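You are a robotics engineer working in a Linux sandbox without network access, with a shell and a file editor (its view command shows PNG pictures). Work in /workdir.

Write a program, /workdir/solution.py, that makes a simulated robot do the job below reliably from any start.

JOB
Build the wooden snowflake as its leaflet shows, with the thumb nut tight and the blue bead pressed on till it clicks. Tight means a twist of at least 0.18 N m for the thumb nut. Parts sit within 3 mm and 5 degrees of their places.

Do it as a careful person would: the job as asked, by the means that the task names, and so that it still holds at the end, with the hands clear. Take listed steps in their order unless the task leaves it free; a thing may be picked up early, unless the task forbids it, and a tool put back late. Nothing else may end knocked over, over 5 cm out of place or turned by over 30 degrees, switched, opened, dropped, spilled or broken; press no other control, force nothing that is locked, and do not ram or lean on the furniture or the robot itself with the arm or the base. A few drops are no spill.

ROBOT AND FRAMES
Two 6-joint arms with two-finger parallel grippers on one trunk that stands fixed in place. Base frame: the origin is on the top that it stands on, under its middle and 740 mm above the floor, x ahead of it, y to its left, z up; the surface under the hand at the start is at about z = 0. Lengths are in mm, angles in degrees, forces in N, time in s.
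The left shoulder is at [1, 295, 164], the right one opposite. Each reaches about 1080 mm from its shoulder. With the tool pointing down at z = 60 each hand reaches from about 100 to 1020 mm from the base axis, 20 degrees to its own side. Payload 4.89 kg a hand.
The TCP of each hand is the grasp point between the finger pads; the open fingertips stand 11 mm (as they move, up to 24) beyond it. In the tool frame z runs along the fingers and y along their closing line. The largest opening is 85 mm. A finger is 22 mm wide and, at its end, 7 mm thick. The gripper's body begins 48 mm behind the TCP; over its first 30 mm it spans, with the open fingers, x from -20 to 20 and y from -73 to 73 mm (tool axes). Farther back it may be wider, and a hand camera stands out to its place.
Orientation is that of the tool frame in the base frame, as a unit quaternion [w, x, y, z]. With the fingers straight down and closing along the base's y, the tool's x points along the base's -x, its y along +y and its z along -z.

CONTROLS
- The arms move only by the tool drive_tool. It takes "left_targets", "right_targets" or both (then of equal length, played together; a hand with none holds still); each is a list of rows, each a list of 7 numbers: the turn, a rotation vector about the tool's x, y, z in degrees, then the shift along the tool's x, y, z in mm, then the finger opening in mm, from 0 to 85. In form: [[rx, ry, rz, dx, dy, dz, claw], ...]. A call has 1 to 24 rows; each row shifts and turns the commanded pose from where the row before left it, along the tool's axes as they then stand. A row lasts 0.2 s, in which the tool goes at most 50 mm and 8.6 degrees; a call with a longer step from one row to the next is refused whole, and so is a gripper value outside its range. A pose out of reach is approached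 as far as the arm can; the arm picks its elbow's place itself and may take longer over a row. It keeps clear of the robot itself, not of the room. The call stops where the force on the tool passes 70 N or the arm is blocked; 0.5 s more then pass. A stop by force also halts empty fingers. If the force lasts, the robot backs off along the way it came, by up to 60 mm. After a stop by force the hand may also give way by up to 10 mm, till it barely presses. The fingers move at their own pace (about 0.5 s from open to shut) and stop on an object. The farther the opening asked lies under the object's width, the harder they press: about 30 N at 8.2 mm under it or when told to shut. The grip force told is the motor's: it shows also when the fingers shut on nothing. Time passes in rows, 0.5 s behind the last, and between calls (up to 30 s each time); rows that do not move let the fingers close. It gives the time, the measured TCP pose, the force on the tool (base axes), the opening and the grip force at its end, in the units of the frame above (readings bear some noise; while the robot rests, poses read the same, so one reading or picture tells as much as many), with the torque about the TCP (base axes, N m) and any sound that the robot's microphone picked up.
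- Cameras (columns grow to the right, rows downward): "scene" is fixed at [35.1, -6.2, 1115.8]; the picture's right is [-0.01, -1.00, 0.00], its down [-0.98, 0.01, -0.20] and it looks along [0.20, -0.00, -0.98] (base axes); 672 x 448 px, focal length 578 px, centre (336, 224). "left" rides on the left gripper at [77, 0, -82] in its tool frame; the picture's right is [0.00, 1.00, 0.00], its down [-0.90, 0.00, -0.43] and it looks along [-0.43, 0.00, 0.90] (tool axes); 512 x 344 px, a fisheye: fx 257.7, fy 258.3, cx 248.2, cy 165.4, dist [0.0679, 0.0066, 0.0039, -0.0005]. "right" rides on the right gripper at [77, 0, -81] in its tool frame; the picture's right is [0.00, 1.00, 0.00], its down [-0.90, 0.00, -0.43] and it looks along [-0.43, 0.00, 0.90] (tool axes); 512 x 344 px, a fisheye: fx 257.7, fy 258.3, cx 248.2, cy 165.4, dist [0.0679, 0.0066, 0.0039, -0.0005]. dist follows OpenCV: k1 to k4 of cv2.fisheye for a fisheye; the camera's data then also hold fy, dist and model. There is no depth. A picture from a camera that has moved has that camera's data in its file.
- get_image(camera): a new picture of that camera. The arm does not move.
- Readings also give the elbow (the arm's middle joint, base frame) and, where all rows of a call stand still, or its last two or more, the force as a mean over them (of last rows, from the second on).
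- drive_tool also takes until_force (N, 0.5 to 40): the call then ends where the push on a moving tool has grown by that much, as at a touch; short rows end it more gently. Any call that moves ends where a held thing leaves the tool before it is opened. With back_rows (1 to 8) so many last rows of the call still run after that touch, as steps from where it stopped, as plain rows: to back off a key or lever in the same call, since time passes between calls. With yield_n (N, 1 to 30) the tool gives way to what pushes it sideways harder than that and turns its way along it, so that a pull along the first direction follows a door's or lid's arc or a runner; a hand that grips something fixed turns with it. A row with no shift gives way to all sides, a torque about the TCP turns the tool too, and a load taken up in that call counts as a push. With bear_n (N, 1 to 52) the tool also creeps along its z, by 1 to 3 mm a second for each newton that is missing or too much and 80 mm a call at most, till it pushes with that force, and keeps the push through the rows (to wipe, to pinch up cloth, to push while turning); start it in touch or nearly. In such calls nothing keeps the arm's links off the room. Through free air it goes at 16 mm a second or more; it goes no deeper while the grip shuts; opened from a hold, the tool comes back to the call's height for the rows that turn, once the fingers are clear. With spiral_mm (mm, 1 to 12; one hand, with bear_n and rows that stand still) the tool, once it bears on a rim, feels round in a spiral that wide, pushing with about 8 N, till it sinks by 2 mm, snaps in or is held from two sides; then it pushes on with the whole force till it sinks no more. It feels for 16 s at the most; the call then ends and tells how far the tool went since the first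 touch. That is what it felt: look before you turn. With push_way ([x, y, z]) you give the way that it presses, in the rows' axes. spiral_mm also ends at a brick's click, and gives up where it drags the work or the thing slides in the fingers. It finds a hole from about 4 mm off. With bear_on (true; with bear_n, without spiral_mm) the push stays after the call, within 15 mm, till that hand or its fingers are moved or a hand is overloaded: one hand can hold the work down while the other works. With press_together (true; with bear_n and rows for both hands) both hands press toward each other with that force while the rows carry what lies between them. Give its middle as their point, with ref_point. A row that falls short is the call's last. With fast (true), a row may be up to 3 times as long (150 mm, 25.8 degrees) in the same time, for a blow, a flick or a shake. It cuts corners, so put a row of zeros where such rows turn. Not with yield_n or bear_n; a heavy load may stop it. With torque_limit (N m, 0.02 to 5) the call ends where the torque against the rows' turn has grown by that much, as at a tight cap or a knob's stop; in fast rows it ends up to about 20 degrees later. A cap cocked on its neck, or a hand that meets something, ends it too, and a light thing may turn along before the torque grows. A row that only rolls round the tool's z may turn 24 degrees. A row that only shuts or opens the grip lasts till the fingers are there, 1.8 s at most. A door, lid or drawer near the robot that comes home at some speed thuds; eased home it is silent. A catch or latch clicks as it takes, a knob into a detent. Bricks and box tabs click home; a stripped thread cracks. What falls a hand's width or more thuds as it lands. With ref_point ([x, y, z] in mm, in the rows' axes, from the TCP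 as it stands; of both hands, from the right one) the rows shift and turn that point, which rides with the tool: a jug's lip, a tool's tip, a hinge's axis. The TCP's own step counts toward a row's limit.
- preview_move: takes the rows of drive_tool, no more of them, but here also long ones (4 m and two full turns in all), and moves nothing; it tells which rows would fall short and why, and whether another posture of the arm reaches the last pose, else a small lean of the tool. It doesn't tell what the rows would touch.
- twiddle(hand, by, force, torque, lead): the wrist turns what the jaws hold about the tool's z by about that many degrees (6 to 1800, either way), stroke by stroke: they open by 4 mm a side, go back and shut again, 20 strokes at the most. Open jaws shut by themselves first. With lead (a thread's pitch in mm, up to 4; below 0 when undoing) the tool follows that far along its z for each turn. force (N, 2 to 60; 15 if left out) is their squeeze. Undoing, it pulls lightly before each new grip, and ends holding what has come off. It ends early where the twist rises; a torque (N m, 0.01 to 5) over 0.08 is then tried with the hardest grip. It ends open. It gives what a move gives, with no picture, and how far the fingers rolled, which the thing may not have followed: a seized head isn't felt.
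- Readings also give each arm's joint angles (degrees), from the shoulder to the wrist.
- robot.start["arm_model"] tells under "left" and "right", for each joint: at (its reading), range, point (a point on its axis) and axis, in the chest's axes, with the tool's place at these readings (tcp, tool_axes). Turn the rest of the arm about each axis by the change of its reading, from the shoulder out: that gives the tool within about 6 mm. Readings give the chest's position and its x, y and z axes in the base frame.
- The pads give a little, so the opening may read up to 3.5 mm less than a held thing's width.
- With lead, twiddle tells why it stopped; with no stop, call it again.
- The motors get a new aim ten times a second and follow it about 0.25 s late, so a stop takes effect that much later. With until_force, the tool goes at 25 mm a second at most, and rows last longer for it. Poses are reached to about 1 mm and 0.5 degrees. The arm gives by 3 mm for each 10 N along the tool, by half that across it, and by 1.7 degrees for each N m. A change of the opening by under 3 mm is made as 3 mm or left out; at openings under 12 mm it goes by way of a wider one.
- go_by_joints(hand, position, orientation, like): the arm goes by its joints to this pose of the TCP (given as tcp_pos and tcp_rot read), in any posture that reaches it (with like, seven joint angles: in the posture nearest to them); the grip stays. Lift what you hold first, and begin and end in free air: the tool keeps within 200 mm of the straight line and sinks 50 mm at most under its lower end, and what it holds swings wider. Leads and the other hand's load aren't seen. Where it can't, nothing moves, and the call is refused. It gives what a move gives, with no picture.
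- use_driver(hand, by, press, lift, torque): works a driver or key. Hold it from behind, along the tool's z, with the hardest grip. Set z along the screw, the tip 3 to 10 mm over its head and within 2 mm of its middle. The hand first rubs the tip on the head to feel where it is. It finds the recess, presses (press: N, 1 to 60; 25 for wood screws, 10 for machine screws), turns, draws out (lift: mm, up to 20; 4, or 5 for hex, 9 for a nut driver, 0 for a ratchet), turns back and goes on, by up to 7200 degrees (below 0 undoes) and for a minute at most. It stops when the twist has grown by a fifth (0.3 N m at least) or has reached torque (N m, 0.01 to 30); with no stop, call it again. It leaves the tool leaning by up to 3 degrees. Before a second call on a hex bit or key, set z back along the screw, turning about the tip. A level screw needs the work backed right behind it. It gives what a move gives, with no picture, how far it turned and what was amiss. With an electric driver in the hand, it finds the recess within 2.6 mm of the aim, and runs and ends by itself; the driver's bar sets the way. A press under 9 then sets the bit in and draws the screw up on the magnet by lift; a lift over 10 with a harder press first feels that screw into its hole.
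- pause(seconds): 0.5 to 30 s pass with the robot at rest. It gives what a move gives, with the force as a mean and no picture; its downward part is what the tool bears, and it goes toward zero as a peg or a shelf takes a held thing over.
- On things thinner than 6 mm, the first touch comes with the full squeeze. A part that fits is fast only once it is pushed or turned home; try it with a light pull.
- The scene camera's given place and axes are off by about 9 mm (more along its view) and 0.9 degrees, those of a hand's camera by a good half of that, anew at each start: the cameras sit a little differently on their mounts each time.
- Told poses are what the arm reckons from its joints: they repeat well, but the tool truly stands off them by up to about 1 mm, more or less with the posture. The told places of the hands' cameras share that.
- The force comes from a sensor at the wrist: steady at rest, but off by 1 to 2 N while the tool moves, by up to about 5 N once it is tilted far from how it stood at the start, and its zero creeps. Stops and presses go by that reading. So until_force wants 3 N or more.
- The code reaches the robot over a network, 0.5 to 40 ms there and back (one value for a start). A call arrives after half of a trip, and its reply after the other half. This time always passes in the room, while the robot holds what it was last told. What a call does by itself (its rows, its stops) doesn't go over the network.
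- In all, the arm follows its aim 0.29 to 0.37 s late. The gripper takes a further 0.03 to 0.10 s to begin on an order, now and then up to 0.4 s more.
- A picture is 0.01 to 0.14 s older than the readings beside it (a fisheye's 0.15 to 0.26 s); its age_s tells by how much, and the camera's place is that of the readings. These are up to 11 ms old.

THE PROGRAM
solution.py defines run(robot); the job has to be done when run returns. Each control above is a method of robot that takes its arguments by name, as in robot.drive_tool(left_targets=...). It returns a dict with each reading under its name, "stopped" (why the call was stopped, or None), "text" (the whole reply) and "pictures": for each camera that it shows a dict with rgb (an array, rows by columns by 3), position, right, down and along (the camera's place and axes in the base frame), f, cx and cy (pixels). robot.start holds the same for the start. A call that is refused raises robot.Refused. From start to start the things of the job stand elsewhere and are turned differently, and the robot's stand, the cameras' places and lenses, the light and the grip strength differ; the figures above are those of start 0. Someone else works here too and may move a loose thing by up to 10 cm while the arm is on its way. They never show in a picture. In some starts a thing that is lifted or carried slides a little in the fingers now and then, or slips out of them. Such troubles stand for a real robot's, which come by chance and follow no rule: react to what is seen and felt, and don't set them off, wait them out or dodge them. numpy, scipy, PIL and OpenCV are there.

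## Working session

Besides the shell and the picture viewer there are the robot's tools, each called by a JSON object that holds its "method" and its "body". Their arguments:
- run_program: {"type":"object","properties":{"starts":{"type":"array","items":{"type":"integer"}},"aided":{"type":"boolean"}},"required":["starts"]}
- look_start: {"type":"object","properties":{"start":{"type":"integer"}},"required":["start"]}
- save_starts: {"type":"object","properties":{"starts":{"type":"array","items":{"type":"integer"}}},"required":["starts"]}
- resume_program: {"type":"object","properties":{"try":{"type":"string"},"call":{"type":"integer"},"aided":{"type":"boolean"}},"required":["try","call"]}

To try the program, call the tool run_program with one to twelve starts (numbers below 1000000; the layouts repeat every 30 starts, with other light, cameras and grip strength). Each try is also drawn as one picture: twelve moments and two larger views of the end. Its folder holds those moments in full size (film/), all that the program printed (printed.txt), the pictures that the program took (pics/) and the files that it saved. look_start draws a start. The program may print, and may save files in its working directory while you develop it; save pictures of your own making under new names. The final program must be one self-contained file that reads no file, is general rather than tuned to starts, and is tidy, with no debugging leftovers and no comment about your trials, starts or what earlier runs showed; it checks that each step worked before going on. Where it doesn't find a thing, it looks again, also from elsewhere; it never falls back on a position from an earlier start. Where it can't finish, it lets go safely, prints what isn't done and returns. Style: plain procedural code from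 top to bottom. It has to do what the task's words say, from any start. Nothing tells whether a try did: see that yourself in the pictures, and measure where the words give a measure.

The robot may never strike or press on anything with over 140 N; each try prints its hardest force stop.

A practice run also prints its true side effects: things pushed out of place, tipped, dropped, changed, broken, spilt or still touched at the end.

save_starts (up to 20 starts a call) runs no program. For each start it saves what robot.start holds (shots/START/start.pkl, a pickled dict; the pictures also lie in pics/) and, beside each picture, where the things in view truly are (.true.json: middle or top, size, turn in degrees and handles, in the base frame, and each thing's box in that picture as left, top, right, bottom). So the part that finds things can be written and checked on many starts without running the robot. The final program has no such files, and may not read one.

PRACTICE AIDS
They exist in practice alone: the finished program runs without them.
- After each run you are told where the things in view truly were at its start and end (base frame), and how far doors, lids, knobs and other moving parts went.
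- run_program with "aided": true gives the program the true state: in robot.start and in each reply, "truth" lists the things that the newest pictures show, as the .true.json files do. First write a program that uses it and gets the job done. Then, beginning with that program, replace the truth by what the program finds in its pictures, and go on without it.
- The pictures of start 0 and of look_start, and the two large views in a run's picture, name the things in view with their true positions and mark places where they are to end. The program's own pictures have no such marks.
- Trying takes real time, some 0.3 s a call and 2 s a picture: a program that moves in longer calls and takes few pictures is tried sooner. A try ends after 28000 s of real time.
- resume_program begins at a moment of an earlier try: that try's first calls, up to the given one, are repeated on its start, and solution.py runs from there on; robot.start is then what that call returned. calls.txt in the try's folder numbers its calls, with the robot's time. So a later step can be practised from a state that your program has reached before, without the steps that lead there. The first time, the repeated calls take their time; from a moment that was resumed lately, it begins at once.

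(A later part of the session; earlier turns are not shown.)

{"method": "run_program", "body": {"starts": [7,8,9,10,13,18,21,22,23,24,25,26]}}

```text
start 7: the program ran to its end; ended at 1144 s after 748 calls; force stops 0; side effects: none; picture: runs/025_start7/film.png
truly, at the start (base frame, mm): snowflake hub middle [200.0, -46.0, 25.0], turned -66.0 degrees; long snowflake arm middle [218.0, 237.0, 6.0], turned -159.0 degrees; short snowflake arm middle [446.0, -144.0, 6.0], turned -29.0 degrees; long snowflake arm middle [321.0, 102.0, 6.0], turned 7.0 degrees; short snowflake arm middle [235.0, -181.0, 6.0], turned 166.0 degrees; long snowflake arm middle [285.0, 312.0, 6.0], turned 1.0 degrees; short snowflake arm middle [360.0, -160.0, 6.0], turned -86.0 degrees; long snowflake arm middle [230.0, 406.0, 6.0], turned 13.0 degrees; short snowflake arm middle [308.0, -349.0, 6.0], turned -160.0 degrees; long snowflake arm middle [469.0, 149.0, 6.0], turned 4.0 degrees; short snowflake arm middle [461.0, -533.0, 6.0], turned -63.0 degrees; long snowflake arm middle [390.0, -51.0, 6.0], turned 174.0 degrees; short snowflake arm middle [276.0, -460.0, 6.0], turned -82.0 degrees; long snowflake arm middle [425.0, 239.0, 6.0], turned -40.0 degrees; short snowflake arm middle [297.0, -279.0, 6.0], turned 156.0 degrees; long snowflake arm middle [537.0, 387.0, 6.0], turned -17.0 degrees
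truly, at the end (base frame, mm): snowflake hub middle [276.0, 23.0, 25.0], turned -68.0 degrees; long snowflake arm middle [189.0, 60.0, 6.0], turned 158.0 degrees; short snowflake arm middle [334.0, -35.0, 6.0], turned -44.0 degrees; long snowflake arm middle [240.0, 110.0, 6.0], turned 113.0 degrees; short snowflake arm middle [218.0, 82.0, 6.0], turned 136.0 degrees; long snowflake arm middle [240.0, -63.0, 6.0], turned -112.0 degrees; short snowflake arm middle [218.0, -35.0, 6.0], turned -134.0 degrees; long snowflake arm middle [189.0, -13.0, 6.0], turned -157.0 degrees; short snowflake arm middle [358.0, 23.0, 6.0], turned 1.0 degrees; long snowflake arm middle [364.0, 59.0, 6.0], turned 23.0 degrees; short snowflake arm middle [276.0, -58.0, 6.0], turned -89.0 degrees; long snowflake arm middle [313.0, 110.0, 6.0], turned 68.0 degrees; short snowflake arm middle [334.0, 81.0, 6.0], turned 46.0 degrees; long snowflake arm middle [363.0, -14.0, 6.0], turned -23.0 degrees; short snowflake arm middle [194.0, 23.0, 6.0], turned -179.0 degrees; long snowflake arm middle [312.0, -64.0, 6.0], turned -67.0 degrees
[368] fit_arm: no long arm can be reached
[1034] thread_on: the bead has shifted in the fingers
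[1139] The snowflake is built.

start 8: the program ran to its end; ended at 678 s after 471 calls; force stops 0; side effects: none; picture: runs/025_start8/film.png
truly, at the start (base frame, mm): snowflake hub middle [236.0, -54.0, 25.0], turned 93.0 degrees; long snowflake arm middle [316.0, 158.0, 6.0], turned 136.0 degrees; short snowflake arm middle [340.0, -308.0, 6.0], turned 104.0 degrees; long snowflake arm middle [210.0, 277.0, 6.0], turned -11.0 degrees; short snowflake arm middle [430.0, -243.0, 6.0], turned 69.0 degrees; long snowflake arm middle [265.0, 353.0, 6.0], turned 6.0 degrees; short snowflake arm middle [557.0, -476.0, 6.0], turned -97.0 degrees; long snowflake arm middle [201.0, 455.0, 6.0], turned -162.0 degrees; short snowflake arm middle [270.0, -180.0, 6.0], turned -43.0 degrees; long snowflake arm middle [539.0, 301.0, 6.0], turned 179.0 degrees; short snowflake arm middle [191.0, -446.0, 6.0], turned 128.0 degrees; long snowflake arm middle [454.0, 181.0, 6.0], turned -177.0 degrees; short snowflake arm middle [492.0, -142.0, 6.0], turned 94.0 degrees; long snowflake arm middle [434.0, 356.0, 6.0], turned 1.0 degrees; short snowflake arm middle [470.0, -430.0, 6.0], turned 103.0 degrees; long snowflake arm middle [589.0, 400.0, 6.0], turned 142.0 degrees
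truly, at the end (base frame, mm): snowflake hub middle [250.0, -25.0, 25.0], turned 92.0 degrees; long snowflake arm middle [245.0, 69.0, 6.0], turned 94.0 degrees; short snowflake arm middle [328.0, -53.0, 6.0], turned -20.0 degrees; long snowflake arm middle [344.0, -20.0, 6.0], turned 3.0 degrees; short snowflake arm middle [278.0, 52.0, 6.0], turned 71.0 degrees; long snowflake arm middle [320.0, -89.0, 6.0], turned -42.0 degrees; short snowflake arm middle [222.0, -102.0, 6.0], turned -109.0 degrees; long snowflake arm middle [255.0, -118.0, 6.0], turned -87.0 degrees; short snowflake arm middle [324.0, 10.0, 6.0], turned 25.0 degrees; long snowflake arm middle [157.0, -30.0, 6.0], turned -176.0 degrees; short snowflake arm middle [191.0, -446.0, 6.0], turned 128.0 degrees; long snowflake arm middle [181.0, 38.0, 6.0], turned 138.0 degrees; short snowflake arm middle [215.0, 48.0, 6.0], turned 116.0 degrees; long snowflake arm middle [187.0, -94.0, 6.0], turned -132.0 degrees; short snowflake arm middle [177.0, -60.0, 6.0], turned -153.0 degrees; long snowflake arm middle [313.0, 44.0, 6.0], turned 47.0 degrees
[99] fit_arm: the fingers met something beside the short part
[105] fit_arm: the short part is not where it was
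[269] fit_arm: the part slipped out
[665] fit_arm: the hand was stopped short
[665] fit_arm: no short arm can be reached
[665] fit_arm: no short arm can be reached
[669] fit_arm: the hand was stopped short
[670] fit_arm: no short arm can be reached
[672] fit_arm: the right hand was stopped: out of reach
[672] fit_arm: no short arm can be reached
[673] fit_arm: the right hand was stopped: out of reach
[673] fit_arm: no short arm can be reached
[674] fit_arm: the right hand was stopped: out of reach
[674] fit_arm: no short arm can be reached
[675] fit_arm: the right hand was stopped: out of reach
[675] Stopping, because fit_arm does not succeed. Not done: short arms, cover, thumb nut, bead, last check.

start 9: the program ran to its end; ended at 1149 s after 737 calls; force stops 0; side effects: none; picture: runs/025_start9/film.png
truly, at the start (base frame, mm): snowflake hub middle [338.0, -102.0, 25.0], turned -163.0 degrees; long snowflake arm middle [250.0, 152.0, 6.0], turned 3.0 degrees; short snowflake arm middle [207.0, 39.0, 6.0], turned 122.0 degrees; long snowflake arm middle [437.0, 265.0, 6.0], turned -3.0 degrees; short snowflake arm middle [508.0, -376.0, 6.0], turned -44.0 degrees; long snowflake arm middle [252.0, 266.0, 6.0], turned 4.0 degrees; short snowflake arm middle [227.0, -427.0, 6.0], turned 137.0 degrees; long snowflake arm middle [117.0, 276.0, 6.0], turned 30.0 degrees; short snowflake arm middle [415.0, -372.0, 6.0], turned 156.0 degrees; long snowflake arm middle [460.0, 74.0, 6.0], turned -66.0 degrees; short snowflake arm middle [287.0, -226.0, 6.0], turned -179.0 degrees; long snowflake arm middle [416.0, 191.0, 6.0], turned 11.0 degrees; short snowflake arm middle [161.0, -106.0, 6.0], turned -171.0 degrees; long snowflake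 arm middle [581.0, 229.0, 6.0], turned -114.0 degrees; short snowflake arm middle [238.0, -566.0, 6.0], turned 169.0 degrees; long snowflake arm middle [400.0, 356.0, 6.0], turned 14.0 degrees
truly, at the end (base frame, mm): snowflake hub middle [341.0, -101.0, 25.0], turned -167.0 degrees; long snowflake arm middle [421.0, -150.0, 6.0], turned -31.0 degrees; short snowflake arm middle [353.0, -21.0, 6.0], turned 83.0 degrees; long snowflake arm middle [389.0, -21.0, 6.0], turned 60.0 degrees; short snowflake arm middle [292.0, -36.0, 6.0], turned 128.0 degrees; long snowflake arm middle [260.0, -53.0, 6.0], turned 150.0 degrees; short snowflake arm middle [389.0, -167.0, 6.0], turned -52.0 degrees; long snowflake arm middle [318.0, -11.0, 6.0], turned 105.0 degrees; short snowflake arm middle [328.0, -183.0, 6.0], turned -98.0 degrees; long snowflake arm middle [363.0, -193.0, 6.0], turned -75.0 degrees; short snowflake arm middle [259.0, -89.0, 6.0], turned 173.0 degrees; long snowflake arm middle [432.0, -79.0, 6.0], turned 15.0 degrees; short snowflake arm middle [406.0, -53.0, 6.0], turned 38.0 degrees; long snowflake arm middle [291.0, -183.0, 6.0], turned -121.0 degrees; short snowflake arm middle [421.0, -114.0, 6.0], turned -7.0 degrees; long snowflake arm middle [250.0, -124.0, 6.0], turned -165.0 degrees
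[86] search: the right hand was stopped: out of reach
[265] fit_arm: the part slipped out
[422] fit_arm: the part slipped out
[1145] The snowflake is built.

start 10: the program ran to its end; ended at 1243 s after 774 calls; force stops 0; side effects: none; picture: runs/025_start10/film.png
truly, at the start (base frame, mm): snowflake hub middle [427.0, -397.0, 25.0], turned -14.0 degrees; long snowflake arm middle [95.0, -227.0, 6.0], turned -141.0 degrees; short snowflake arm middle [236.0, -646.0, 6.0], turned 48.0 degrees; long snowflake arm middle [218.0, -441.0, 6.0], turned -66.0 degrees; short snowflake arm middle [481.0, -503.0, 6.0], turned -6.0 degrees; long snowflake arm middle [67.0, -115.0, 6.0], turned -2.0 degrees; short snowflake arm middle [158.0, -816.0, 6.0], turned -15.0 degrees; long snowflake arm middle [237.0, 6.0, 6.0], turned -40.0 degrees; short snowflake arm middle [225.0, -753.0, 6.0], turned 28.0 degrees; long snowflake arm middle [452.0, -230.0, 6.0], turned 126.0 degrees; short snowflake arm middle [448.0, -828.0, 6.0], turned 150.0 degrees; long snowflake arm middle [256.0, -237.0, 6.0], turned -2.0 degrees; short snowflake arm middle [304.0, -329.0, 6.0], turned 95.0 degrees; long snowflake arm middle [574.0, -71.0, 6.0], turned -64.0 degrees; short snowflake arm middle [329.0, -688.0, 6.0], turned 34.0 degrees; long snowflake arm middle [415.0, -98.0, 6.0], turned -49.0 degrees
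truly, at the end (base frame, mm): snowflake hub middle [376.0, -76.0, 25.0], turned -16.0 degrees; long snowflake arm middle [403.0, 15.0, 6.0], turned 74.0 degrees; short snowflake arm middle [312.0, -25.0, 6.0], turned 142.0 degrees; long snowflake arm middle [348.0, -166.0, 6.0], turned -108.0 degrees; short snowflake arm middle [439.0, -127.0, 6.0], turned -39.0 degrees; long snowflake arm middle [293.0, -121.0, 6.0], turned -152.0 degrees; short snowflake arm middle [367.0, 5.0, 6.0], turned 98.0 degrees; long snowflake arm middle [331.0, 6.0, 6.0], turned 119.0 degrees; short snowflake arm middle [428.0, -11.0, 6.0], turned 52.0 degrees; long snowflake arm middle [286.0, -51.0, 6.0], turned 165.0 degrees; short snowflake arm middle [324.0, -139.0, 6.0], turned -130.0 degrees; long snowflake arm middle [466.0, -103.0, 6.0], turned -17.0 degrees; short snowflake arm middle [295.0, -85.0, 6.0], turned -173.0 degrees; long snowflake arm middle [420.0, -158.0, 6.0], turned -63.0 degrees; short snowflake arm middle [458.0, -67.0, 6.0], turned 7.0 degrees; long snowflake arm middle [459.0, -31.0, 6.0], turned 29.0 degrees
[231] fit_arm: the part slipped out
[313] fit_arm: the part slipped out
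[789] thread_on: the cover has shifted in the fingers
[1120] press_bead: the bead has not clicked
[1136] press_bead: the bead has not clicked
[1238] The snowflake is built.

start 13: the program ran to its end; ended at 1173 s after 772 calls; force stops 0; side effects: none; picture: runs/025_start13/film.png
truly, at the start (base frame, mm): snowflake hub middle [463.0, -185.0, 25.0], turned -6.0 degrees; long snowflake arm middle [89.0, -148.0, 6.0], turned -71.0 degrees; short snowflake arm middle [336.0, -300.0, 6.0], turned 2.0 degrees; long snowflake arm middle [418.0, -70.0, 6.0], turned -175.0 degrees; short snowflake arm middle [192.0, -302.0, 6.0], turned -180.0 degrees; long snowflake arm middle [246.0, 158.0, 6.0], turned 8.0 degrees; short snowflake arm middle [613.0, -506.0, 6.0], turned 156.0 degrees; long snowflake arm middle [187.0, 238.0, 6.0], turned -9.0 degrees; short snowflake arm middle [399.0, -612.0, 6.0], turned -166.0 degrees; long snowflake arm middle [395.0, 196.0, 6.0], turned -77.0 degrees; short snowflake arm middle [425.0, -398.0, 6.0], turned 164.0 degrees; long snowflake arm middle [359.0, 40.0, 6.0], turned -124.0 degrees; short snowflake arm middle [283.0, -648.0, 6.0], turned 13.0 degrees; long snowflake arm middle [503.0, 123.0, 6.0], turned -152.0 degrees; short snowflake arm middle [193.0, -528.0, 6.0], turned 110.0 degrees; long snowflake arm middle [503.0, 258.0, 6.0], turned -89.0 degrees
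truly, at the end (base frame, mm): snowflake hub middle [377.0, -126.0, 25.0], turned -9.0 degrees; long snowflake arm middle [469.0, -141.0, 6.0], turned -9.0 degrees; short snowflake arm middle [457.0, -107.0, 6.0], turned 14.0 degrees; long snowflake arm middle [283.0, -111.0, 6.0], turned 172.0 degrees; short snowflake arm middle [357.0, -45.0, 6.0], turned 106.0 degrees; long snowflake arm middle [453.0, -70.0, 6.0], turned 37.0 degrees; short snowflake arm middle [446.0, -169.0, 6.0], turned -31.0 degrees; long snowflake arm middle [391.0, -33.0, 6.0], turned 82.0 degrees; short snowflake arm middle [395.0, -206.0, 6.0], turned -77.0 degrees; long snowflake arm middle [431.0, -202.0, 6.0], turned -55.0 degrees; short snowflake arm middle [306.0, -83.0, 6.0], turned 151.0 degrees; long snowflake arm middle [301.0, -180.0, 6.0], turned -144.0 degrees; short snowflake arm middle [297.0, -145.0, 6.0], turned -166.0 degrees; long snowflake arm middle [321.0, -50.0, 6.0], turned 127.0 degrees; short snowflake arm middle [419.0, -55.0, 6.0], turned 61.0 degrees; long snowflake arm middle [361.0, -219.0, 6.0], turned -100.0 degrees
[114] fit_arm: the fingers missed the short part
[139] fit_arm: the short part is not where it was
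[1081] press_bead: the bead has not clicked
[1096] press_bead: the bead has not clicked
[1167] The snowflake is built.

start 18: the program ran to its end; ended at 1100 s after 748 calls; force stops 0; side effects: none; picture: runs/025_start18/film.png
truly, at the start (base frame, mm): snowflake hub middle [258.0, -16.0, 25.0], turned 84.0 degrees; long snowflake arm middle [479.0, 156.0, 6.0], turned -121.0 degrees; short snowflake arm middle [291.0, -134.0, 6.0], turned -15.0 degrees; long snowflake arm middle [332.0, 255.0, 6.0], turned 4.0 degrees; short snowflake arm middle [452.0, 56.0, 6.0], turned -160.0 degrees; long snowflake arm middle [209.0, 149.0, 6.0], turned -68.0 degrees; short snowflake arm middle [529.0, -415.0, 6.0], turned -141.0 degrees; long snowflake arm middle [207.0, 367.0, 6.0], turned -178.0 degrees; short snowflake arm middle [415.0, -368.0, 6.0], turned 31.0 degrees; long snowflake arm middle [363.0, 359.0, 6.0], turned 48.0 degrees; short snowflake arm middle [478.0, -43.0, 6.0], turned -162.0 degrees; long snowflake arm middle [331.0, 150.0, 6.0], turned -9.0 degrees; short snowflake arm middle [653.0, -205.0, 6.0], turned -60.0 degrees; long snowflake arm middle [614.0, 364.0, 6.0], turned -175.0 degrees; short snowflake arm middle [212.0, -394.0, 6.0], turned -56.0 degrees; long snowflake arm middle [511.0, 462.0, 6.0], turned -121.0 degrees
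truly, at the end (base frame, mm): snowflake hub middle [260.0, -16.0, 25.0], turned 80.0 degrees; long snowflake arm middle [244.0, -109.0, 6.0], turned -99.0 degrees; short snowflake arm middle [341.0, 2.0, 6.0], turned 13.0 degrees; long snowflake arm middle [337.0, 38.0, 6.0], turned 35.0 degrees; short snowflake arm middle [179.0, -35.0, 6.0], turned -165.0 degrees; long snowflake arm middle [183.0, -71.0, 6.0], turned -144.0 degrees; short snowflake arm middle [216.0, -86.0, 6.0], turned -120.0 degrees; long snowflake arm middle [205.0, 60.0, 6.0], turned 127.0 degrees; short snowflake arm middle [304.0, 54.0, 6.0], turned 59.0 degrees; long snowflake arm middle [276.0, 76.0, 6.0], turned 81.0 degrees; short snowflake arm middle [190.0, 28.0, 6.0], turned 150.0 degrees; long snowflake arm middle [353.0, -33.0, 6.0], turned -10.0 degrees; short snowflake arm middle [278.0, -97.0, 6.0], turned -77.0 degrees; long snowflake arm middle [315.0, -93.0, 6.0], turned -55.0 degrees; short snowflake arm middle [330.0, -60.0, 6.0], turned -32.0 degrees; long snowflake arm middle [167.0, 0.0, 6.0], turned 172.0 degrees
[309] fit_arm: the part slipped out
[548] fit_arm: the arm did not drop into its pocket
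[594] fit_arm: the fingers missed the short part
[654] fit_arm: the fingers missed the short part
[664] fit_arm: the fingers missed the short part
[675] fit_arm: the fingers missed the short part
[743] thread_on: the cover part slipped out
[1076] press_bead: the bead has not clicked
[1096] The snowflake is built.

start 21: the program ran to its end; ended at 1139 s after 753 calls; force stops 0; side effects: none; picture: runs/025_start21/film.png
truly, at the start (base frame, mm): snowflake hub middle [310.0, 121.0, 25.0], turned 82.0 degrees; long snowflake arm middle [564.0, 336.0, 6.0], turned 85.0 degrees; short snowflake arm middle [391.0, -361.0, 6.0], turned 37.0 degrees; long snowflake arm middle [121.0, 146.0, 6.0], turned 136.0 degrees; short snowflake arm middle [137.0, 35.0, 6.0], turned -76.0 degrees; long snowflake arm middle [455.0, 365.0, 6.0], turned -17.0 degrees; short snowflake arm middle [320.0, -285.0, 6.0], turned 85.0 degrees; long snowflake arm middle [249.0, 449.0, 6.0], turned -3.0 degrees; short snowflake arm middle [236.0, -23.0, 6.0], turned -7.0 degrees; long snowflake arm middle [437.0, 123.0, 6.0], turned 75.0 degrees; short snowflake arm middle [437.0, -18.0, 6.0], turned 140.0 degrees; long snowflake arm middle [377.0, 262.0, 6.0], turned -159.0 degrees; short snowflake arm middle [374.0, -520.0, 6.0], turned 144.0 degrees; long snowflake arm middle [205.0, 300.0, 6.0], turned 153.0 degrees; short snowflake arm middle [243.0, -135.0, 6.0], turned -174.0 degrees; long snowflake arm middle [408.0, 438.0, 6.0], turned -178.0 degrees
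truly, at the end (base frame, mm): snowflake hub middle [329.0, 48.0, 25.0], turned 78.0 degrees; long snowflake arm middle [380.0, -30.0, 6.0], turned -56.0 degrees; short snowflake arm middle [409.0, 64.0, 6.0], turned 13.0 degrees; long snowflake arm middle [276.0, 128.0, 6.0], turned 124.0 degrees; short snowflake arm middle [396.0, 3.0, 6.0], turned -32.0 degrees; long snowflake arm middle [407.0, 101.0, 6.0], turned 34.0 degrees; short snowflake arm middle [374.0, 117.0, 6.0], turned 58.0 degrees; long snowflake arm middle [310.0, -43.0, 6.0], turned -101.0 degrees; short snowflake arm middle [344.0, -31.0, 6.0], turned -78.0 degrees; long snowflake arm middle [250.0, -3.0, 6.0], turned -146.0 degrees; short snowflake arm middle [260.0, 94.0, 6.0], turned 148.0 degrees; long snowflake arm middle [235.0, 67.0, 6.0], turned 169.0 degrees; short snowflake arm middle [313.0, 129.0, 6.0], turned 102.0 degrees; long snowflake arm middle [420.0, 30.0, 6.0], turned -10.0 degrees; short snowflake arm middle [247.0, 33.0, 6.0], turned -169.0 degrees; long snowflake arm middle [347.0, 141.0, 6.0], turned 79.0 degrees
[152] fit_arm: the fingers missed the nut part
[159] fit_arm: the nut part is not where it was
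[626] fit_arm: the part slipped out
[682] fit_arm: the arm has shifted in the fingers
[1134] The snowflake is built.

start 22: the program ran to its end; ended at 1130 s after 750 calls; force stops 0; side effects: none; picture: runs/025_start22/film.png
truly, at the start (base frame, mm): snowflake hub middle [349.0, -66.0, 25.0], turned -145.0 degrees; long snowflake arm middle [502.0, 74.0, 6.0], turned 97.0 degrees; short snowflake arm middle [270.0, -199.0, 6.0], turned 31.0 degrees; long snowflake arm middle [227.0, 106.0, 6.0], turned -150.0 degrees; short snowflake arm middle [625.0, -382.0, 6.0], turned -125.0 degrees; long snowflake arm middle [396.0, 280.0, 6.0], turned 21.0 degrees; short snowflake arm middle [175.0, -425.0, 6.0], turned 110.0 degrees; long snowflake arm middle [322.0, 425.0, 6.0], turned -2.0 degrees; long snowflake arm middle [387.0, 152.0, 6.0], turned 175.0 degrees; short snowflake arm middle [174.0, -27.0, 6.0], turned 63.0 degrees; long snowflake arm middle [582.0, 309.0, 6.0], turned -170.0 degrees; short snowflake arm middle [89.0, -89.0, 6.0], turned -106.0 degrees; long snowflake arm middle [443.0, 362.0, 6.0], turned -1.0 degrees; short snowflake arm middle [299.0, -360.0, 6.0], turned -176.0 degrees; long snowflake arm middle [108.0, 248.0, 6.0], turned 48.0 degrees; short snowflake arm middle [488.0, -57.0, 6.0], turned -105.0 degrees
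truly, at the end (base frame, mm): snowflake hub middle [349.0, -65.0, 25.0], turned -149.0 degrees; long snowflake arm middle [371.0, 27.0, 6.0], turned 77.0 degrees; short snowflake arm middle [430.0, -53.0, 6.0], turned 8.0 degrees; long snowflake arm middle [258.0, -43.0, 6.0], turned 167.0 degrees; short snowflake arm middle [415.0, -113.0, 6.0], turned -35.0 degrees; long snowflake arm middle [430.0, -16.0, 6.0], turned 32.0 degrees; short snowflake arm middle [397.0, 2.0, 6.0], turned 55.0 degrees; long snowflake arm middle [269.0, -114.0, 6.0], turned -148.0 degrees; short snowflake arm middle [283.0, -17.0, 6.0], turned 145.0 degrees; long snowflake arm middle [300.0, 16.0, 6.0], turned 122.0 degrees; short snowflake arm middle [336.0, 16.0, 6.0], turned 100.0 degrees; long snowflake arm middle [327.0, -156.0, 6.0], turned -104.0 degrees; short snowflake arm middle [301.0, -131.0, 6.0], turned -125.0 degrees; long snowflake arm middle [441.0, -88.0, 6.0], turned -14.0 degrees; short snowflake arm middle [269.0, -78.0, 6.0], turned -170.0 degrees; long snowflake arm middle [398.0, -145.0, 6.0], turned -58.0 degrees
[176] fit_arm: the fingers met something beside the long part
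[242] fit_arm: the long part is not where it was
[596] fit_arm: the right hand was stopped: out of reach
[638] fit_arm: the right hand was stopped: out of reach
[1125] The snowflake is built.

start 23: the program ran to its end; ended at 1191 s after 770 calls; force stops 0; side effects: none; picture: runs/025_start23/film.png
truly, at the start (base frame, mm): snowflake hub middle [346.0, -66.0, 25.0], turned 35.0 degrees; long snowflake arm middle [275.0, 235.0, 6.0], turned 36.0 degrees; short snowflake arm middle [472.0, -408.0, 6.0], turned -36.0 degrees; long snowflake arm middle [196.0, 96.0, 6.0], turned -100.0 degrees; short snowflake arm middle [183.0, -410.0, 6.0], turned -140.0 degrees; long snowflake arm middle [284.0, 354.0, 6.0], turned -1.0 degrees; short snowflake arm middle [164.0, -7.0, 6.0], turned 5.0 degrees; long snowflake arm middle [276.0, 425.0, 6.0], turned -18.0 degrees; short snowflake arm middle [108.0, -214.0, 6.0], turned -36.0 degrees; long snowflake arm middle [367.0, 100.0, 6.0], turned -61.0 degrees; short snowflake arm middle [489.0, 36.0, 6.0], turned -124.0 degrees; long snowflake arm middle [437.0, 234.0, 6.0], turned -57.0 degrees; short snowflake arm middle [482.0, -68.0, 6.0], turned -57.0 degrees; long snowflake arm middle [419.0, 358.0, 6.0], turned -5.0 degrees; short snowflake arm middle [207.0, -164.0, 6.0], turned -44.0 degrees; long snowflake arm middle [627.0, 407.0, 6.0], turned -170.0 degrees
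truly, at the end (base frame, mm): snowflake hub middle [348.0, -66.0, 25.0], turned 33.0 degrees; long snowflake arm middle [269.0, -117.0, 6.0], turned -148.0 degrees; short snowflake arm middle [414.0, -113.0, 6.0], turned -35.0 degrees; long snowflake arm middle [327.0, -158.0, 6.0], turned -103.0 degrees; short snowflake arm middle [428.0, -51.0, 6.0], turned 12.0 degrees; long snowflake arm middle [367.0, 26.0, 6.0], turned 79.0 degrees; short snowflake arm middle [394.0, 2.0, 6.0], turned 58.0 degrees; long snowflake arm middle [256.0, -47.0, 6.0], turned 169.0 degrees; short snowflake arm middle [332.0, 15.0, 6.0], turned 103.0 degrees; long snowflake arm middle [439.0, -86.0, 6.0], turned -12.0 degrees; short snowflake arm middle [280.0, -20.0, 6.0], turned 146.0 degrees; long snowflake arm middle [398.0, -145.0, 6.0], turned -57.0 degrees; short snowflake arm middle [301.0, -133.0, 6.0], turned -125.0 degrees; long snowflake arm middle [426.0, -14.0, 6.0], turned 34.0 degrees; short snowflake arm middle [362.0, -146.0, 6.0], turned -80.0 degrees; long snowflake arm middle [296.0, 12.0, 6.0], turned 124.0 degrees
[1058] press_bead: the bead has not clicked
[1073] press_bead: the bead has not clicked
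[1186] The snowflake is built.

start 24: the program ran to its end; ended at 1080 s after 673 calls; force stops 0; side effects: none; picture: runs/025_start24/film.png
truly, at the start (base frame, mm): snowflake hub middle [323.0, -279.0, 25.0], turned 52.0 degrees; long snowflake arm middle [285.0, 13.0, 6.0], turned -48.0 degrees; short snowflake arm middle [421.0, -663.0, 6.0], turned 128.0 degrees; long snowflake arm middle [186.0, -88.0, 6.0], turned -171.0 degrees; short snowflake arm middle [182.0, -348.0, 6.0], turned 20.0 degrees; long snowflake arm middle [219.0, 168.0, 6.0], turned -25.0 degrees; short snowflake arm middle [475.0, -273.0, 6.0], turned -169.0 degrees; long snowflake arm middle [153.0, 266.0, 6.0], turned 164.0 degrees; short snowflake arm middle [331.0, -416.0, 6.0], turned 174.0 degrees; long snowflake arm middle [467.0, -178.0, 6.0], turned 69.0 degrees; short snowflake arm middle [304.0, -121.0, 6.0], turned 37.0 degrees; long snowflake arm middle [414.0, 12.0, 6.0], turned -25.0 degrees; short snowflake arm middle [419.0, -522.0, 6.0], turned 121.0 degrees; long snowflake arm middle [385.0, 140.0, 6.0], turned 28.0 degrees; short snowflake arm middle [201.0, -522.0, 6.0], turned 1.0 degrees; long snowflake arm middle [592.0, 118.0, 6.0], turned 62.0 degrees
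truly, at the end (base frame, mm): snowflake hub middle [302.0, -78.0, 25.0], turned 50.0 degrees; long snowflake arm middle [374.0, -139.0, 6.0], turned -40.0 degrees; short snowflake arm middle [327.0, 1.0, 6.0], turned 74.0 degrees; long snowflake arm middle [230.0, -18.0, 6.0], turned 141.0 degrees; short snowflake arm middle [264.0, -5.0, 6.0], turned 119.0 degrees; long snowflake arm middle [242.0, -150.0, 6.0], turned -129.0 degrees; short snowflake arm middle [229.0, -116.0, 6.0], turned -151.0 degrees; long snowflake arm middle [208.0, -87.0, 6.0], turned -174.0 degrees; short snowflake arm middle [340.0, -151.0, 6.0], turned -62.0 degrees; long snowflake arm middle [294.0, 16.0, 6.0], turned 96.0 degrees; short snowflake arm middle [375.0, -41.0, 6.0], turned 29.0 degrees; long snowflake arm middle [311.0, -172.0, 6.0], turned -84.0 degrees; short snowflake arm middle [224.0, -54.0, 6.0], turned 164.0 degrees; long snowflake arm middle [362.0, -6.0, 6.0], turned 51.0 degrees; short snowflake arm middle [380.0, -103.0, 6.0], turned -16.0 degrees; long snowflake arm middle [396.0, -70.0, 6.0], turned 6.0 degrees
[1075] The snowflake is built.

start 25: the program ran to its end; ended at 1047 s after 708 calls; force stops 0; side effects: none; picture: runs/025_start25/film.png
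truly, at the start (base frame, mm): snowflake hub middle [398.0, 28.0, 25.0], turned 95.0 degrees; long snowflake arm middle [380.0, 255.0, 6.0], turned 28.0 degrees; short snowflake arm middle [119.0, -143.0, 6.0], turned -159.0 degrees; long snowflake arm middle [249.0, 71.0, 6.0], turned 11.0 degrees; short snowflake arm middle [275.0, -435.0, 6.0], turned -165.0 degrees; long snowflake arm middle [329.0, 168.0, 6.0], turned -178.0 degrees; short snowflake arm middle [456.0, -115.0, 6.0], turned -115.0 degrees; long snowflake arm middle [208.0, 256.0, 6.0], turned -27.0 degrees; short snowflake arm middle [270.0, -275.0, 6.0], turned 5.0 degrees; long snowflake arm middle [198.0, 400.0, 6.0], turned 153.0 degrees; short snowflake arm middle [127.0, 33.0, 6.0], turned 133.0 degrees; long snowflake arm middle [544.0, 358.0, 6.0], turned 103.0 degrees; short snowflake arm middle [626.0, -300.0, 6.0], turned 60.0 degrees; long snowflake arm middle [371.0, 370.0, 6.0], turned -4.0 degrees; short snowflake arm middle [657.0, -426.0, 6.0], turned 166.0 degrees; long snowflake arm middle [435.0, 439.0, 6.0], turned 0.0 degrees
truly, at the end (base frame, mm): snowflake hub middle [351.0, 50.0, 25.0], turned 92.0 degrees; long snowflake arm middle [281.0, 113.0, 6.0], turned 139.0 degrees; short snowflake arm middle [276.0, 15.0, 6.0], turned -153.0 degrees; long snowflake arm middle [346.0, 144.0, 6.0], turned 94.0 degrees; short snowflake arm middle [316.0, 124.0, 6.0], turned 117.0 degrees; long snowflake arm middle [256.0, 46.0, 6.0], turned -177.0 degrees; short snowflake arm middle [323.0, -27.0, 6.0], turned -108.0 degrees; long snowflake arm middle [420.0, -13.0, 6.0], turned -42.0 degrees; short snowflake arm middle [427.0, 22.0, 6.0], turned -18.0 degrees; long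 snowflake arm middle [414.0, 119.0, 6.0], turned 49.0 degrees; short snowflake arm middle [273.0, 78.0, 6.0], turned 162.0 degrees; long snowflake arm middle [355.0, -44.0, 6.0], turned -86.0 degrees; short snowflake arm middle [425.0, 85.0, 6.0], turned 27.0 degrees; long snowflake arm middle [287.0, -19.0, 6.0], turned -132.0 degrees; short snowflake arm middle [378.0, 127.0, 6.0], turned 72.0 degrees; long snowflake arm middle [444.0, 54.0, 6.0], turned 3.0 degrees
[111] fit_arm: the fingers met something beside the long part
[118] fit_arm: the long part is not where it was
[254] fit_arm: the arm did not drop into its pocket
[1042] The snowflake is built.

start 26: the program ran to its end; ended at 1138 s after 758 calls; force stops 0; side effects: none; picture: runs/025_start26/film.png
truly, at the start (base frame, mm): snowflake hub middle [284.0, 96.0, 25.0], turned -154.0 degrees; long snowflake arm middle [465.0, 155.0, 6.0], turned 179.0 degrees; short snowflake arm middle [236.0, -161.0, 6.0], turned -43.0 degrees; long snowflake arm middle [153.0, 148.0, 6.0], turned -105.0 degrees; short snowflake arm middle [102.0, -221.0, 6.0], turned -67.0 degrees; long snowflake arm middle [244.0, 257.0, 6.0], turned 12.0 degrees; short snowflake arm middle [524.0, -342.0, 6.0], turned 77.0 degrees; long snowflake arm middle [208.0, 435.0, 6.0], turned 7.0 degrees; short snowflake arm middle [273.0, -271.0, 6.0], turned 68.0 degrees; long snowflake arm middle [539.0, 336.0, 6.0], turned 100.0 degrees; short snowflake arm middle [446.0, 60.0, 6.0], turned -23.0 degrees; long snowflake arm middle [429.0, 237.0, 6.0], turned 13.0 degrees; short snowflake arm middle [560.0, -245.0, 6.0], turned -47.0 degrees; long snowflake arm middle [345.0, 356.0, 6.0], turned -174.0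 degrees; short snowflake arm middle [433.0, -128.0, 6.0], turned 86.0 degrees; long snowflake arm middle [448.0, 457.0, 6.0], turned -160.0 degrees
truly, at the end (base frame, mm): snowflake hub middle [275.0, 51.0, 25.0], turned -157.0 degrees; long snowflake arm middle [188.0, 13.0, 6.0], turned -155.0 degrees; short snowflake arm middle [334.0, -7.0, 6.0], turned -43.0 degrees; long snowflake arm middle [241.0, -37.0, 6.0], turned -110.0 degrees; short snowflake arm middle [357.0, 52.0, 6.0], turned 2.0 degrees; long snowflake arm middle [363.0, 16.0, 6.0], turned -21.0 degrees; short snowflake arm middle [332.0, 110.0, 6.0], turned 48.0 degrees; long snowflake arm middle [237.0, 137.0, 6.0], turned 115.0 degrees; short snowflake arm middle [215.0, 108.0, 6.0], turned 138.0 degrees; long snowflake arm middle [309.0, 138.0, 6.0], turned 69.0 degrees; short snowflake arm middle [218.0, -9.0, 6.0], turned -132.0 degrees; long snowflake arm middle [361.0, 89.0, 6.0], turned 25.0 degrees; short snowflake arm middle [193.0, 49.0, 6.0], turned -177.0 degrees; long snowflake arm middle [186.0, 85.0, 6.0], turned 160.0 degrees; short snowflake arm middle [273.0, 133.0, 6.0], turned 93.0 degrees; long snowflake arm middle [312.0, -36.0, 6.0], turned -66.0 degrees
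[234] fit_arm: the long part slipped out
[263] fit_arm: the arm did not drop into its pocket
[343] fit_arm: the part slipped out
[415] fit_arm: the part slipped out
[487] fit_arm: the long part slipped out
[532] fit_arm: the arm has shifted in the fingers
[752] fit_arm: the short part slipped out
[1133] The snowflake is built.
```

```bash
cd /workdir && awk -F'[][]' '$2>=640' runs/025_start8/log.txt | cut -c1-420 | head -50; echo; grep -B3 -A2 "out of reach" runs/025_start22/log.txt runs/025_start9/log.txt | cut -c1-460
```

```text
[644] took right short [ 459.8  -369.2  -134.75] cost 0 w 19.6 22.9 [30.35 -0.04 26.6 ]
[648]   fit 71 short d [-0.46 -0.64] 3.63 z 0.26 [-0.89 -0.01] vis 0.97 fit 1.0 76
[648]   fit 71 short d [-0.51 -0.64] 3.62 z 0.27 [-0.97 -0.01] vis 0.97 fit 1.0 76
[648]   fit 71 flake d [-0.83 -0.13] 0.09 z -0.0 [-0.  0.] vis 0.41 fit 0.45 664
[648]   fit 71 hub d [0.18 0.11] -0.29 z 0.0 [ 0. -0.] vis 0.41 fit 1.0 148
[648] hub 71 [250.12 -24.85   3.16]
[648] obs 71 right [229. -79. 142.] seen  list bchns
[652]   lineup 2.5 [ 0.3  -0.12] 0.42
[654]   fit 72 short d [ 0.44 -0.44] -0.13 z 0.0 [-0.  0.] vis 0.98 fit 1.0 48
[657] SEATED right 11
[657] plan right 3 [[211.0, -130.0, 69.0], [198.0, -250.0, 78.0], [196.0, -443.0, 79.0]]
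[664] obs 73 right [ 209. -436.  199.] seen s list bchns
[665]   drive right [ 197.4 -442.3   80.4] [-2.6  1.6 -0.5] ["right hand out of reach, approached as far as the arm can: row 1 (row 1: the arm would meet the robot's body; short by 31.0 mm and 1.0 degrees)"]
[665] !! fit_arm: the hand was stopped short
[665] !! fit_arm: no short arm can be reached
[665] !! fit_arm: no short arm can be reached
[668] obs 74 right [ 247. -405.  187.] seen s list bchns
[669]   drive right [ 202.  -437.5   52. ] [-1.5  1.9 -0.3] ["right hand out of reach, approached as far as the arm can: row 2 (row 2: the arm would meet the robot's body; short by 9.0 mm and 0.0 degrees)"]
[669] !! fit_arm: the hand was stopped short
[670] !! fit_arm: no short arm can be reached
[672]   drive right [ 202.  -437.4   69.8] [-2.1  0.9 -0.8] ["right hand out of reach, approached as far as the arm can: row 1 (row 1: the arm would meet the robot's body; short by 5.0 mm and 5.0 degrees)"]
[672] !! fit_arm: the right hand was stopped: out of reach
[672] !! fit_arm: no short arm can be reached
[673]   drive right [ 202.  -437.4   69.8] [-2.4  0.8 -0.8] ["right hand out of reach, approached as far as the arm can: row 1 (row 1: the arm would meet the robot's body; short by 6.0 mm and 5.0 degrees)"]
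[673] !! fit_arm: the right hand was stopped: out of reach
[673] !! fit_arm: no short arm can be reached
[674]   drive right [ 202.  -437.4   69.8] [-2.2  1.2 -0.6] ["right hand out of reach, approached as far as the arm can: row 1 (row 1: the arm would meet the robot's body; short by 6.0 mm and 5.0 degrees)"]
[674] !! fit_arm: the right hand was stopped: out of reach
[674] !! fit_arm: no short arm can be reached
[675]   drive right [ 202.  -437.4   69.8] [-2.2  0.8 -0.6] ["right hand out of reach, approached as far as the arm can: row 1 (row 1: the arm would meet the robot's body; short by 6.0 mm and 5.0 degrees)"]
[675] !! fit_arm: the right hand was stopped: out of reach
[675] !! Stopping, because fit_arm does not succeed. Not done: short arms, cover, thumb nut, bead, last check.

runs/025_start22/log.txt-[580]   lineup 3.2 [0.36 0.21] -0.18
runs/025_start22/log.txt-[583]   fit 65 short d [0.5  0.06] 0.06 z 0.0 [-0.  0.] vis 0.94 fit 1.0 48
runs/025_start22/log.txt-[586] SEATED left 7
runs/025_start22/log.txt:[596]   drive right [ 184.  -423.2   88.4] [ 2.3 -1.1  0.8] ["right hand out of reach, approached as far as the arm can: row 14 (row 14: the arm would meet the robot's body; short by 11.0 mm and 3.0 degrees)"]
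runs/025_start22/log.txt:[596] !! fit_arm: the right hand was stopped: out of reach
runs/025_start22/log.txt-[596] plan right 3 [[184.0, -423.0, 88.0], [194.0, -321.0, 80.0], [165.0, -220.0, 68.0]]
runs/025_start22/log.txt-[600] obs 66 right [ 160. -225.  186.] seen ss list bchnss
--
runs/025_start22/log.txt-[628]   lineup 0.0 [-0.2   0.07] 0.19
runs/025_start22/log.txt-[631]   fit 69 short d [0.94 0.2 ] -0.15 z 0.0 [-0.  0.] vis 0.96 fit 1.0 48
runs/025_start22/log.txt-[634] SEATED right 5
runs/025_start22/log.txt:[638]   drive right [ 185.6 -403.3   79.5] [ 1.9  0.1 -0.1] ["right hand out of reach, approached as far as the arm can: row 19 (row 19: the arm would meet the robot's body; short by 3.0 mm and 1.0 degrees)"]
runs/025_start22/log.txt:[638] !! fit_arm: the right hand was stopped: out of reach
runs/025_start22/log.txt-[641] obs 70 right [ 195. -419.  196.] seen s list bchns
runs/025_start22/log.txt-[648] took right short [ 175.92 -425.91  110.34] cost 380 w 74.8 37.2 [ 0.02 -6.83 20.  ]
--
runs/025_start9/log.txt-[64] obs 14 right [352. -49. 190.] seen hssb list bchllllllllssssss
runs/025_start9/log.txt-[80] obs 15 right [ 387. -425.  218.] seen ss list bchllllllllssssssss
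runs/025_start9/log.txt-[80] plan right 3 [[301.0, -471.0, 174.0], [323.0, -346.0, 233.0], [171.0, -184.0, 209.0]]
runs/025_start9/log.txt:[86]   drive right [ 298.3 -320.2  228.8] [ 1.1  1.2 -1.9] ["right hand out of reach, approached as far as the arm can: row 22 (row 22: the arm would meet the robot's body; short by 9.0 mm and 6.0 degrees)"]
runs/025_start9/log.txt:[86] !! search: the right hand was stopped: out of reach
runs/025_start9/log.txt-[91] obs 16 right [ 255. -272.  346.] seen sss list bchllllllllssssssss
runs/025_start9/log.txt-[99] obs 17 left [220. 434. 369.] seen lllllls list bchllllllllssssssss
```

```bash
cd /workdir && for s in 10 13 23 18; do echo == $s; tac runs/025_start$s/log.txt | sed '/took .* bead/q' | tac | grep -v "plan\| fit \| obs \|RAD" | cut -c1-330; done
```

```text
== 10
[1091] took right bead [ 568.05 -761.5     0.  ] cost 0 w 17.7 27.0 [ 0.35  0.1  25.4 ]
[1100]   bead 94 [-0.63 -1.03] (0.84212905, 0.625)
[1100] hub 94 [373.9  -76.34  28.38]
[1103]   step right 100.7 17.7 [375. -76.  69.] [-0.8  0.4  1.1] 0.01 [0.1 0.  0.4]
[1103]   sink 43.6 [ 0.27 -0.4 ] right 100.7 17.7 [375. -76.  69.] [-0.8  0.4  1.1] 0.01 [0.1 0.  0.4]
[1107] hub 95 [373.81 -76.32  28.42]
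[1112]   drive right [374.1 -76.8  84.9] [-1.2  0.6  1.2] ["stopped in row 5 (right hand): the force on the tool changed by as much as was asked; the commanded pose now lies on the row's line, as far along as the tool got"]
[1120] !! press_bead: the bead has not clicked
[1124] hub 96 [374.39 -76.27  28.32]
[1128]   drive right [374.2 -75.8  83.6] [-0.6  0.4  1.8] ["stopped in row 4 (right hand): the force on the tool changed by as much as was asked; the commanded pose now lies on the row's line, as far along as the tool got"]
[1128]   step right 60.6 0.0 [374.2 -75.8  83.6] [-0.6  0.4  1.8] 0.0 [-0.2  0.   0.8]
[1136] !! press_bead: the bead has not clicked
[1148] hub 97 [375.85 -75.85  28.21]
[1154]   drive left [376.6 -76.8  83.8] [-0.7  0.2  2.5] ["stopped in row 4 (left hand): the force on the tool changed by as much as was asked; the commanded pose now lies on the row's line, as far along as the tool got"]
[1154]   step left -55.7 0.0 [376.6 -76.8  83.8] [-0.7  0.2  2.5] 0.01 [-0.3  0.4 -0.2]
[1159]   drive left [377.  -77.7  83. ] [-7.3  3.8 36.5] ['heard: snap']
[1160]   pressed right -18.5 8.1 [ 423.  -630.   419.7] [-0.3  0.6 -0.5] 0.02 [-0.5  0.   0.8]
[1162] hub 98 [376.41 -76.29  28.13]
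[1165] hub 99 [376.48 -76.35  28.12]
[1207] hub 100 [376.02 -77.04  28.37]
[1214] hub 101 [376.28 -76.8   28.33]
[1228] hub 102 [376.56 -76.32  28.43]
[1231] hub 103 [376.41 -76.28  28.41]
[1238] hub 104 [376.43 -76.47  28.43]
[1238] !! The snowflake is built.
== 13
[1055] took right bead [ 473.22 -297.32    0.  ] cost 0 w 18.0 28.8 [ 0.05  0.05 25.3 ]
[1060]   bead 97 [ 0.38 -0.54] (0.84773874, 0.625)
[1060] hub 97 [ 373.69 -126.46   35.98]
[1064]   step right 35.2 18.0 [ 373.4 -126.1   68.7] [ 0.1 -0.5  0.2] 0.02 [ 0.5 -0.3  0.1]
[1064]   sink 43.4 [ 0.04 -0.22] right 35.2 18.0 [ 373.4 -126.1   68.7] [ 0.1 -0.5  0.2] 0.02 [ 0.5 -0.3  0.1]
[1069] hub 98 [ 373.39 -126.32   36.01]
[1073]   drive right [ 373.2 -126.2   84.7] [ 0.6 -0.6  0.6] ["stopped in row 4 (right hand): the force on the tool changed by as much as was asked; the commanded pose now lies on the row's line, as far along as the tool got"]
[1073]   step right 25.3 0.0 [ 373.2 -126.2   84.7] [ 0.6 -0.6  0.6] 0.02 [ 0.3 -0.6 -0.2]
[1081] !! press_bead: the bead has not clicked
[1084] hub 99 [ 373.59 -126.27   35.97]
[1089]   drive right [ 374.  -126.    83.4] [ 0.6 -0.7  0.8] ["stopped in row 4 (right hand): the force on the tool changed by as much as was asked; the commanded pose now lies on the row's line, as far along as the tool got"]
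[1089]   step right 24.9 0.0 [ 374.  -126.    83.4] [ 0.6 -0.7  0.8] 0.01 [-0.2 -0.5  0.2]
[1096] !! press_bead: the bead has not clicked
[1108] hub 100 [ 375.92 -125.02   36.07]
[1112]   drive left [ 376.  -124.8   82.9] [1.  0.  1.7] ["stopped in row 4 (left hand): the force on the tool changed by as much as was asked; the commanded pose now lies on the row's line, as far along as the tool got"]
[1112]   step left -52.5 0.0 [ 376.  -124.8   82.9] [1.  0.  1.7] 0.01 [ 0.7 -0.4 -0.9]
[1117]   drive left [ 376.7 -125.6   82.4] [-3.6  2.6 36.2] ['heard: snap']
[1118]   pressed right -18.6 7.9 [ 423.9 -629.8  419.9] [ 0.6 -0.4 -0.7] -0.02 [ 0.1  0.7 -0.3]
[1120] hub 101 [ 376.01 -125.4    36.06]
[1123] hub 102 [ 376.51 -125.13   36.04]
[1164] hub 103 [ 377.28 -125.29   36.08]
[1167] hub 104 [ 377.06 -125.43   36.1 ]
[1167] !! The snowflake is built.
== 23
[1032] took right bead [ 496.08 -214.69    1.37] cost 0 w 18.0 27.4 [ 0.12  0.12 25.6 ]
[1036]   bead 89 [ 0.79 -0.26] (0.8498545, 0.75)
[1036] hub 89 [346.43 -65.91  33.33]
[1041]   step right 163.9 18.0 [346.1 -66.1  69. ] [-0.3  0.9  0.7] 0.02 [-0.1 -0.3  0.2]
[1041]   sink 43.4 [ 0.36 -0.59] right 163.9 18.0 [346.1 -66.1  69. ] [-0.3  0.9  0.7] 0.02 [-0.1 -0.3  0.2]
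[1046] hub 90 [346.22 -66.47  33.33]
[1050]   drive right [346.6 -67.   84.9] [-1.2  1.3  1.3] ["stopped in row 4 (right hand): the force on the tool changed by as much as was asked; the commanded pose now lies on the row's line, as far along as the tool got"]
[1050]   step right 133.9 0.0 [346.6 -67.   84.9] [-1.2  1.3  1.3] 0.01 [-0.1 -0.4 -0.1]
[1058] !! press_bead: the bead has not clicked
[1061] hub 91 [346.48 -66.4   33.29]
[1063]   step right 94.0 0.0 [346.9 -66.  109.8] [-0.6  1.4  0.2] 0.03 [-0.1 -0.1  0.2]
[1065]   drive right [347.1 -65.5  83.9] [-1.   0.7  1.3] ["stopped in row 4 (right hand): the force on the tool changed by as much as was asked; the commanded pose now lies on the row's line, as far along as the tool got"]
[1065]   step right 94.1 0.0 [347.1 -65.5  83.9] [-1.   0.7  1.3] 0.02 [-0.1 -0.2  0.1]
[1073] !! press_bead: the bead has not clicked
[1083] hub 92 [346.02 -65.26  33.18]
[1087]   drive left [346.4 -65.4  83.3] [-0.6  0.3  0.9] ["stopped in row 5 (left hand): the force on the tool changed by as much as was asked; the commanded pose now lies on the row's line, as far along as the tool got"]
[1089]   drive left [347.2 -66.3  82.6] [-3.3  1.6 21.5] ['heard: snap']
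[1090]   pressed right -22.8 8.0 [ 400.5 -420.1  420.1] [-1.2  1.1 -0.7] -0.01 [-0.2 -0.2  0.1]
[1092] hub 93 [346.44 -65.32  33.15]
[1098] hub 94 [346.33 -65.38  33.14]
[1112] hub 95 [347.72 -65.67  33.08]
[1116] hub 96 [347.58 -65.8   33.05]
[1156] hub 97 [347.4  -65.9   33.17]
[1162] hub 98 [347.76 -65.87  33.15]
[1176] hub 99 [347.67 -65.82  33.13]
[1179] hub 100 [347.78 -65.98  33.12]
[1186] hub 101 [347.53 -65.99  33.11]
[1186] !! The snowflake is built.
== 18
[1051] took right bead [429.58 -99.86   0.  ] cost 0 w 17.3 29.5 [-0.34  0.35 26.1 ]
[1055]   bead 97 [ 0.18 -0.01] (0.81750095, 0.4583333333333333)
[1055] hub 97 [259.1  -17.07  35.44]
[1059]   step right -153.8 17.3 [258.2 -16.5  69.8] [0.  0.5 0.2] 0.01 [-1.   0.1  0.1]
[1059]   sink 43.7 [-0.25  0.68] right -153.8 17.3 [258.2 -16.5  69.8] [0.  0.5 0.2] 0.01 [-1.   0.1  0.1]
[1064] hub 98 [258.96 -16.49  35.44]
[1069]   drive right [259.2 -16.5  84.7] [0.1 0.2 1.9] ["stopped in row 5 (right hand): the force on the tool changed by as much as was asked; the commanded pose now lies on the row's line, as far along as the tool got"]
[1076] !! press_bead: the bead has not clicked
[1080] hub 99 [259.35 -15.84  35.35]
[1084]   drive right [259.  -15.5  83.4] [0.7 0.7 1.2] ["stopped in row 4 (right hand): the force on the tool changed by as much as was asked; the commanded pose now lies on the row's line, as far along as the tool got"]
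[1084]   step right -153.5 0.0 [259.  -15.5  83.4] [0.7 0.7 1.2] -0.01 [-1.4  0.2 -0.2]
[1088]   drive right [260.  -14.7  82.6] [-3.2 -3.3 34.1] ['heard: snap']
[1089]   pressed right -153.7 0.0 [260.  -16.  103.9] [ 0.8  0.4 -0.7] 0.0 [-1.  -0.2  0. ]
[1091] hub 100 [259.8  -15.79  35.31]
[1096] hub 101 [259.52 -16.02  35.33]
[1096] !! The snowflake is built.
```

```bash
cd /workdir && ls runs/025_start13 | grep -v "^v\|^s" ; grep -n "bear_n" runs/025_start13/calls.txt | cut -c1-400 | head; sed -n '1,3p' runs/025_start13/calls.txt | cut -c1-300; cat dev/blob.py; ls runs/025_start13/s*.pkz | tail -5; for f in runs/02[15]_start*/log.txt; do echo $f $(grep -c "has not clicked" $f) $(grep "heard: snap" $f | cut -c1-90); done
```

```text
calls.txt
film
film.png
log.txt
pics
printed.txt
1 4.5 s drive_tool
2 8.0 s drive_tool
3 9.0 s pause
"""usage: blob.py RUN TIME -> writes dev/blob_.py, prints the call number"""
import sys,glob,base64
run,t=sys.argv[1],float(sys.argv[2])
f=min(glob.glob(f'/workdir/runs/{run}/s*.pkz'),key=lambda f:abs(float(f.split('/')[-1][1:-4])-t)); t=float(f.split('/')[-1][1:-4])
open('/workdir/dev/blob_.py','w').write('\nBLOB = %r\n'%base64.b64encode(open(f,'rb').read()).decode())
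c=[l.split() for l in open(f'/workdir/runs/{run}/calls.txt')]
print(f,[x for x in c if x[0].isdigit() and abs(float(x[1])-t)<0.16])
runs/025_start13/s00820.2.pkz
runs/025_start13/s01045.8.pkz
runs/025_start13/s01066.1.pkz
runs/025_start13/s01117.7.pkz
runs/025_start13/s01167.4.pkz
runs/021_start10/log.txt 0
runs/021_start12/log.txt 0 [1018] drive right [248.9 -87.6 83.1] [-2.2 -2.2 20.5] ['heard: snap']
runs/021_start13/log.txt 0
runs/021_start14/log.txt 0 [961] drive right [366.8 25.4 83.2] [-4. -3.7 34.5] ['heard: snap']
runs/021_start15/log.txt 0 [1036] drive right [361.3 50.5 82.9] [-4.8 -2.7 34.5] ['heard: snap']
runs/021_start16/log.txt 0 [1034] drive right [346.3 -25.8 83.4] [-1.6 -0.2 2.2] ['heard: snap', 'stops so far: 1
runs/021_start17/log.txt 2 [1004] drive left [ 279.9 -103.7 83.3] [-1.3 1.9 18.8] ['heard: snap', 'stops so far:
runs/021_start18/log.txt 0
runs/021_start19/log.txt 0 [1116] drive right [373.6 -87.1 83.2] [-1.7 -3.4 18.3] ['heard: snap']
runs/021_start20/log.txt 0 [1056] drive right [376. 149.8 82.4] [-3.1 -3.7 34.8] ['heard: snap']
runs/025_start10/log.txt 2 [1159] drive left [377. -77.7 83. ] [-7.3 3.8 36.5] ['heard: snap']
runs/025_start13/log.txt 2 [1117] drive left [ 376.7 -125.6 82.4] [-3.6 2.6 36.2] ['heard: snap']
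runs/025_start18/log.txt 1 [1088] drive right [260. -14.7 82.6] [-3.2 -3.3 34.1] ['heard: snap']
runs/025_start21/log.txt 0 [1108] drive left [328.9 48.2 82.7] [-3.9 4.4 34.3] ['heard: snap']
runs/025_start22/log.txt 0 [1059] drive right [349.9 -65.3 81.9] [-4. -2.6 35.2] ['heard: snap']
runs/025_start23/log.txt 2 [1089] drive left [347.2 -66.3 82.6] [-3.3 1.6 21.5] ['heard: snap']
runs/025_start24/log.txt 0 [1044] drive right [300.7 -79. 82.7] [-2.1 -1.8 21.8] ['heard: snap']
runs/025_start25/log.txt 0 [1036] drive right [351.6 49.8 82.5] [-1.3 2.1 17.9] ['heard: snap']
runs/025_start26/log.txt 0 [1125] drive right [276.9 51.2 83.8] [-0.8 -4. 19.6] ['heard: snap']
runs/025_start7/log.txt 0 [1066] drive right [276.4 23. 83.2] [-2. -1.1 18.4] ['heard: snap']
runs/025_start8/log.txt 0
runs/025_start9/log.txt 0 [1133] drive right [ 340.5 -100.7 83. ] [-3.2 -1.8 19.3] ['heard: snap']
```

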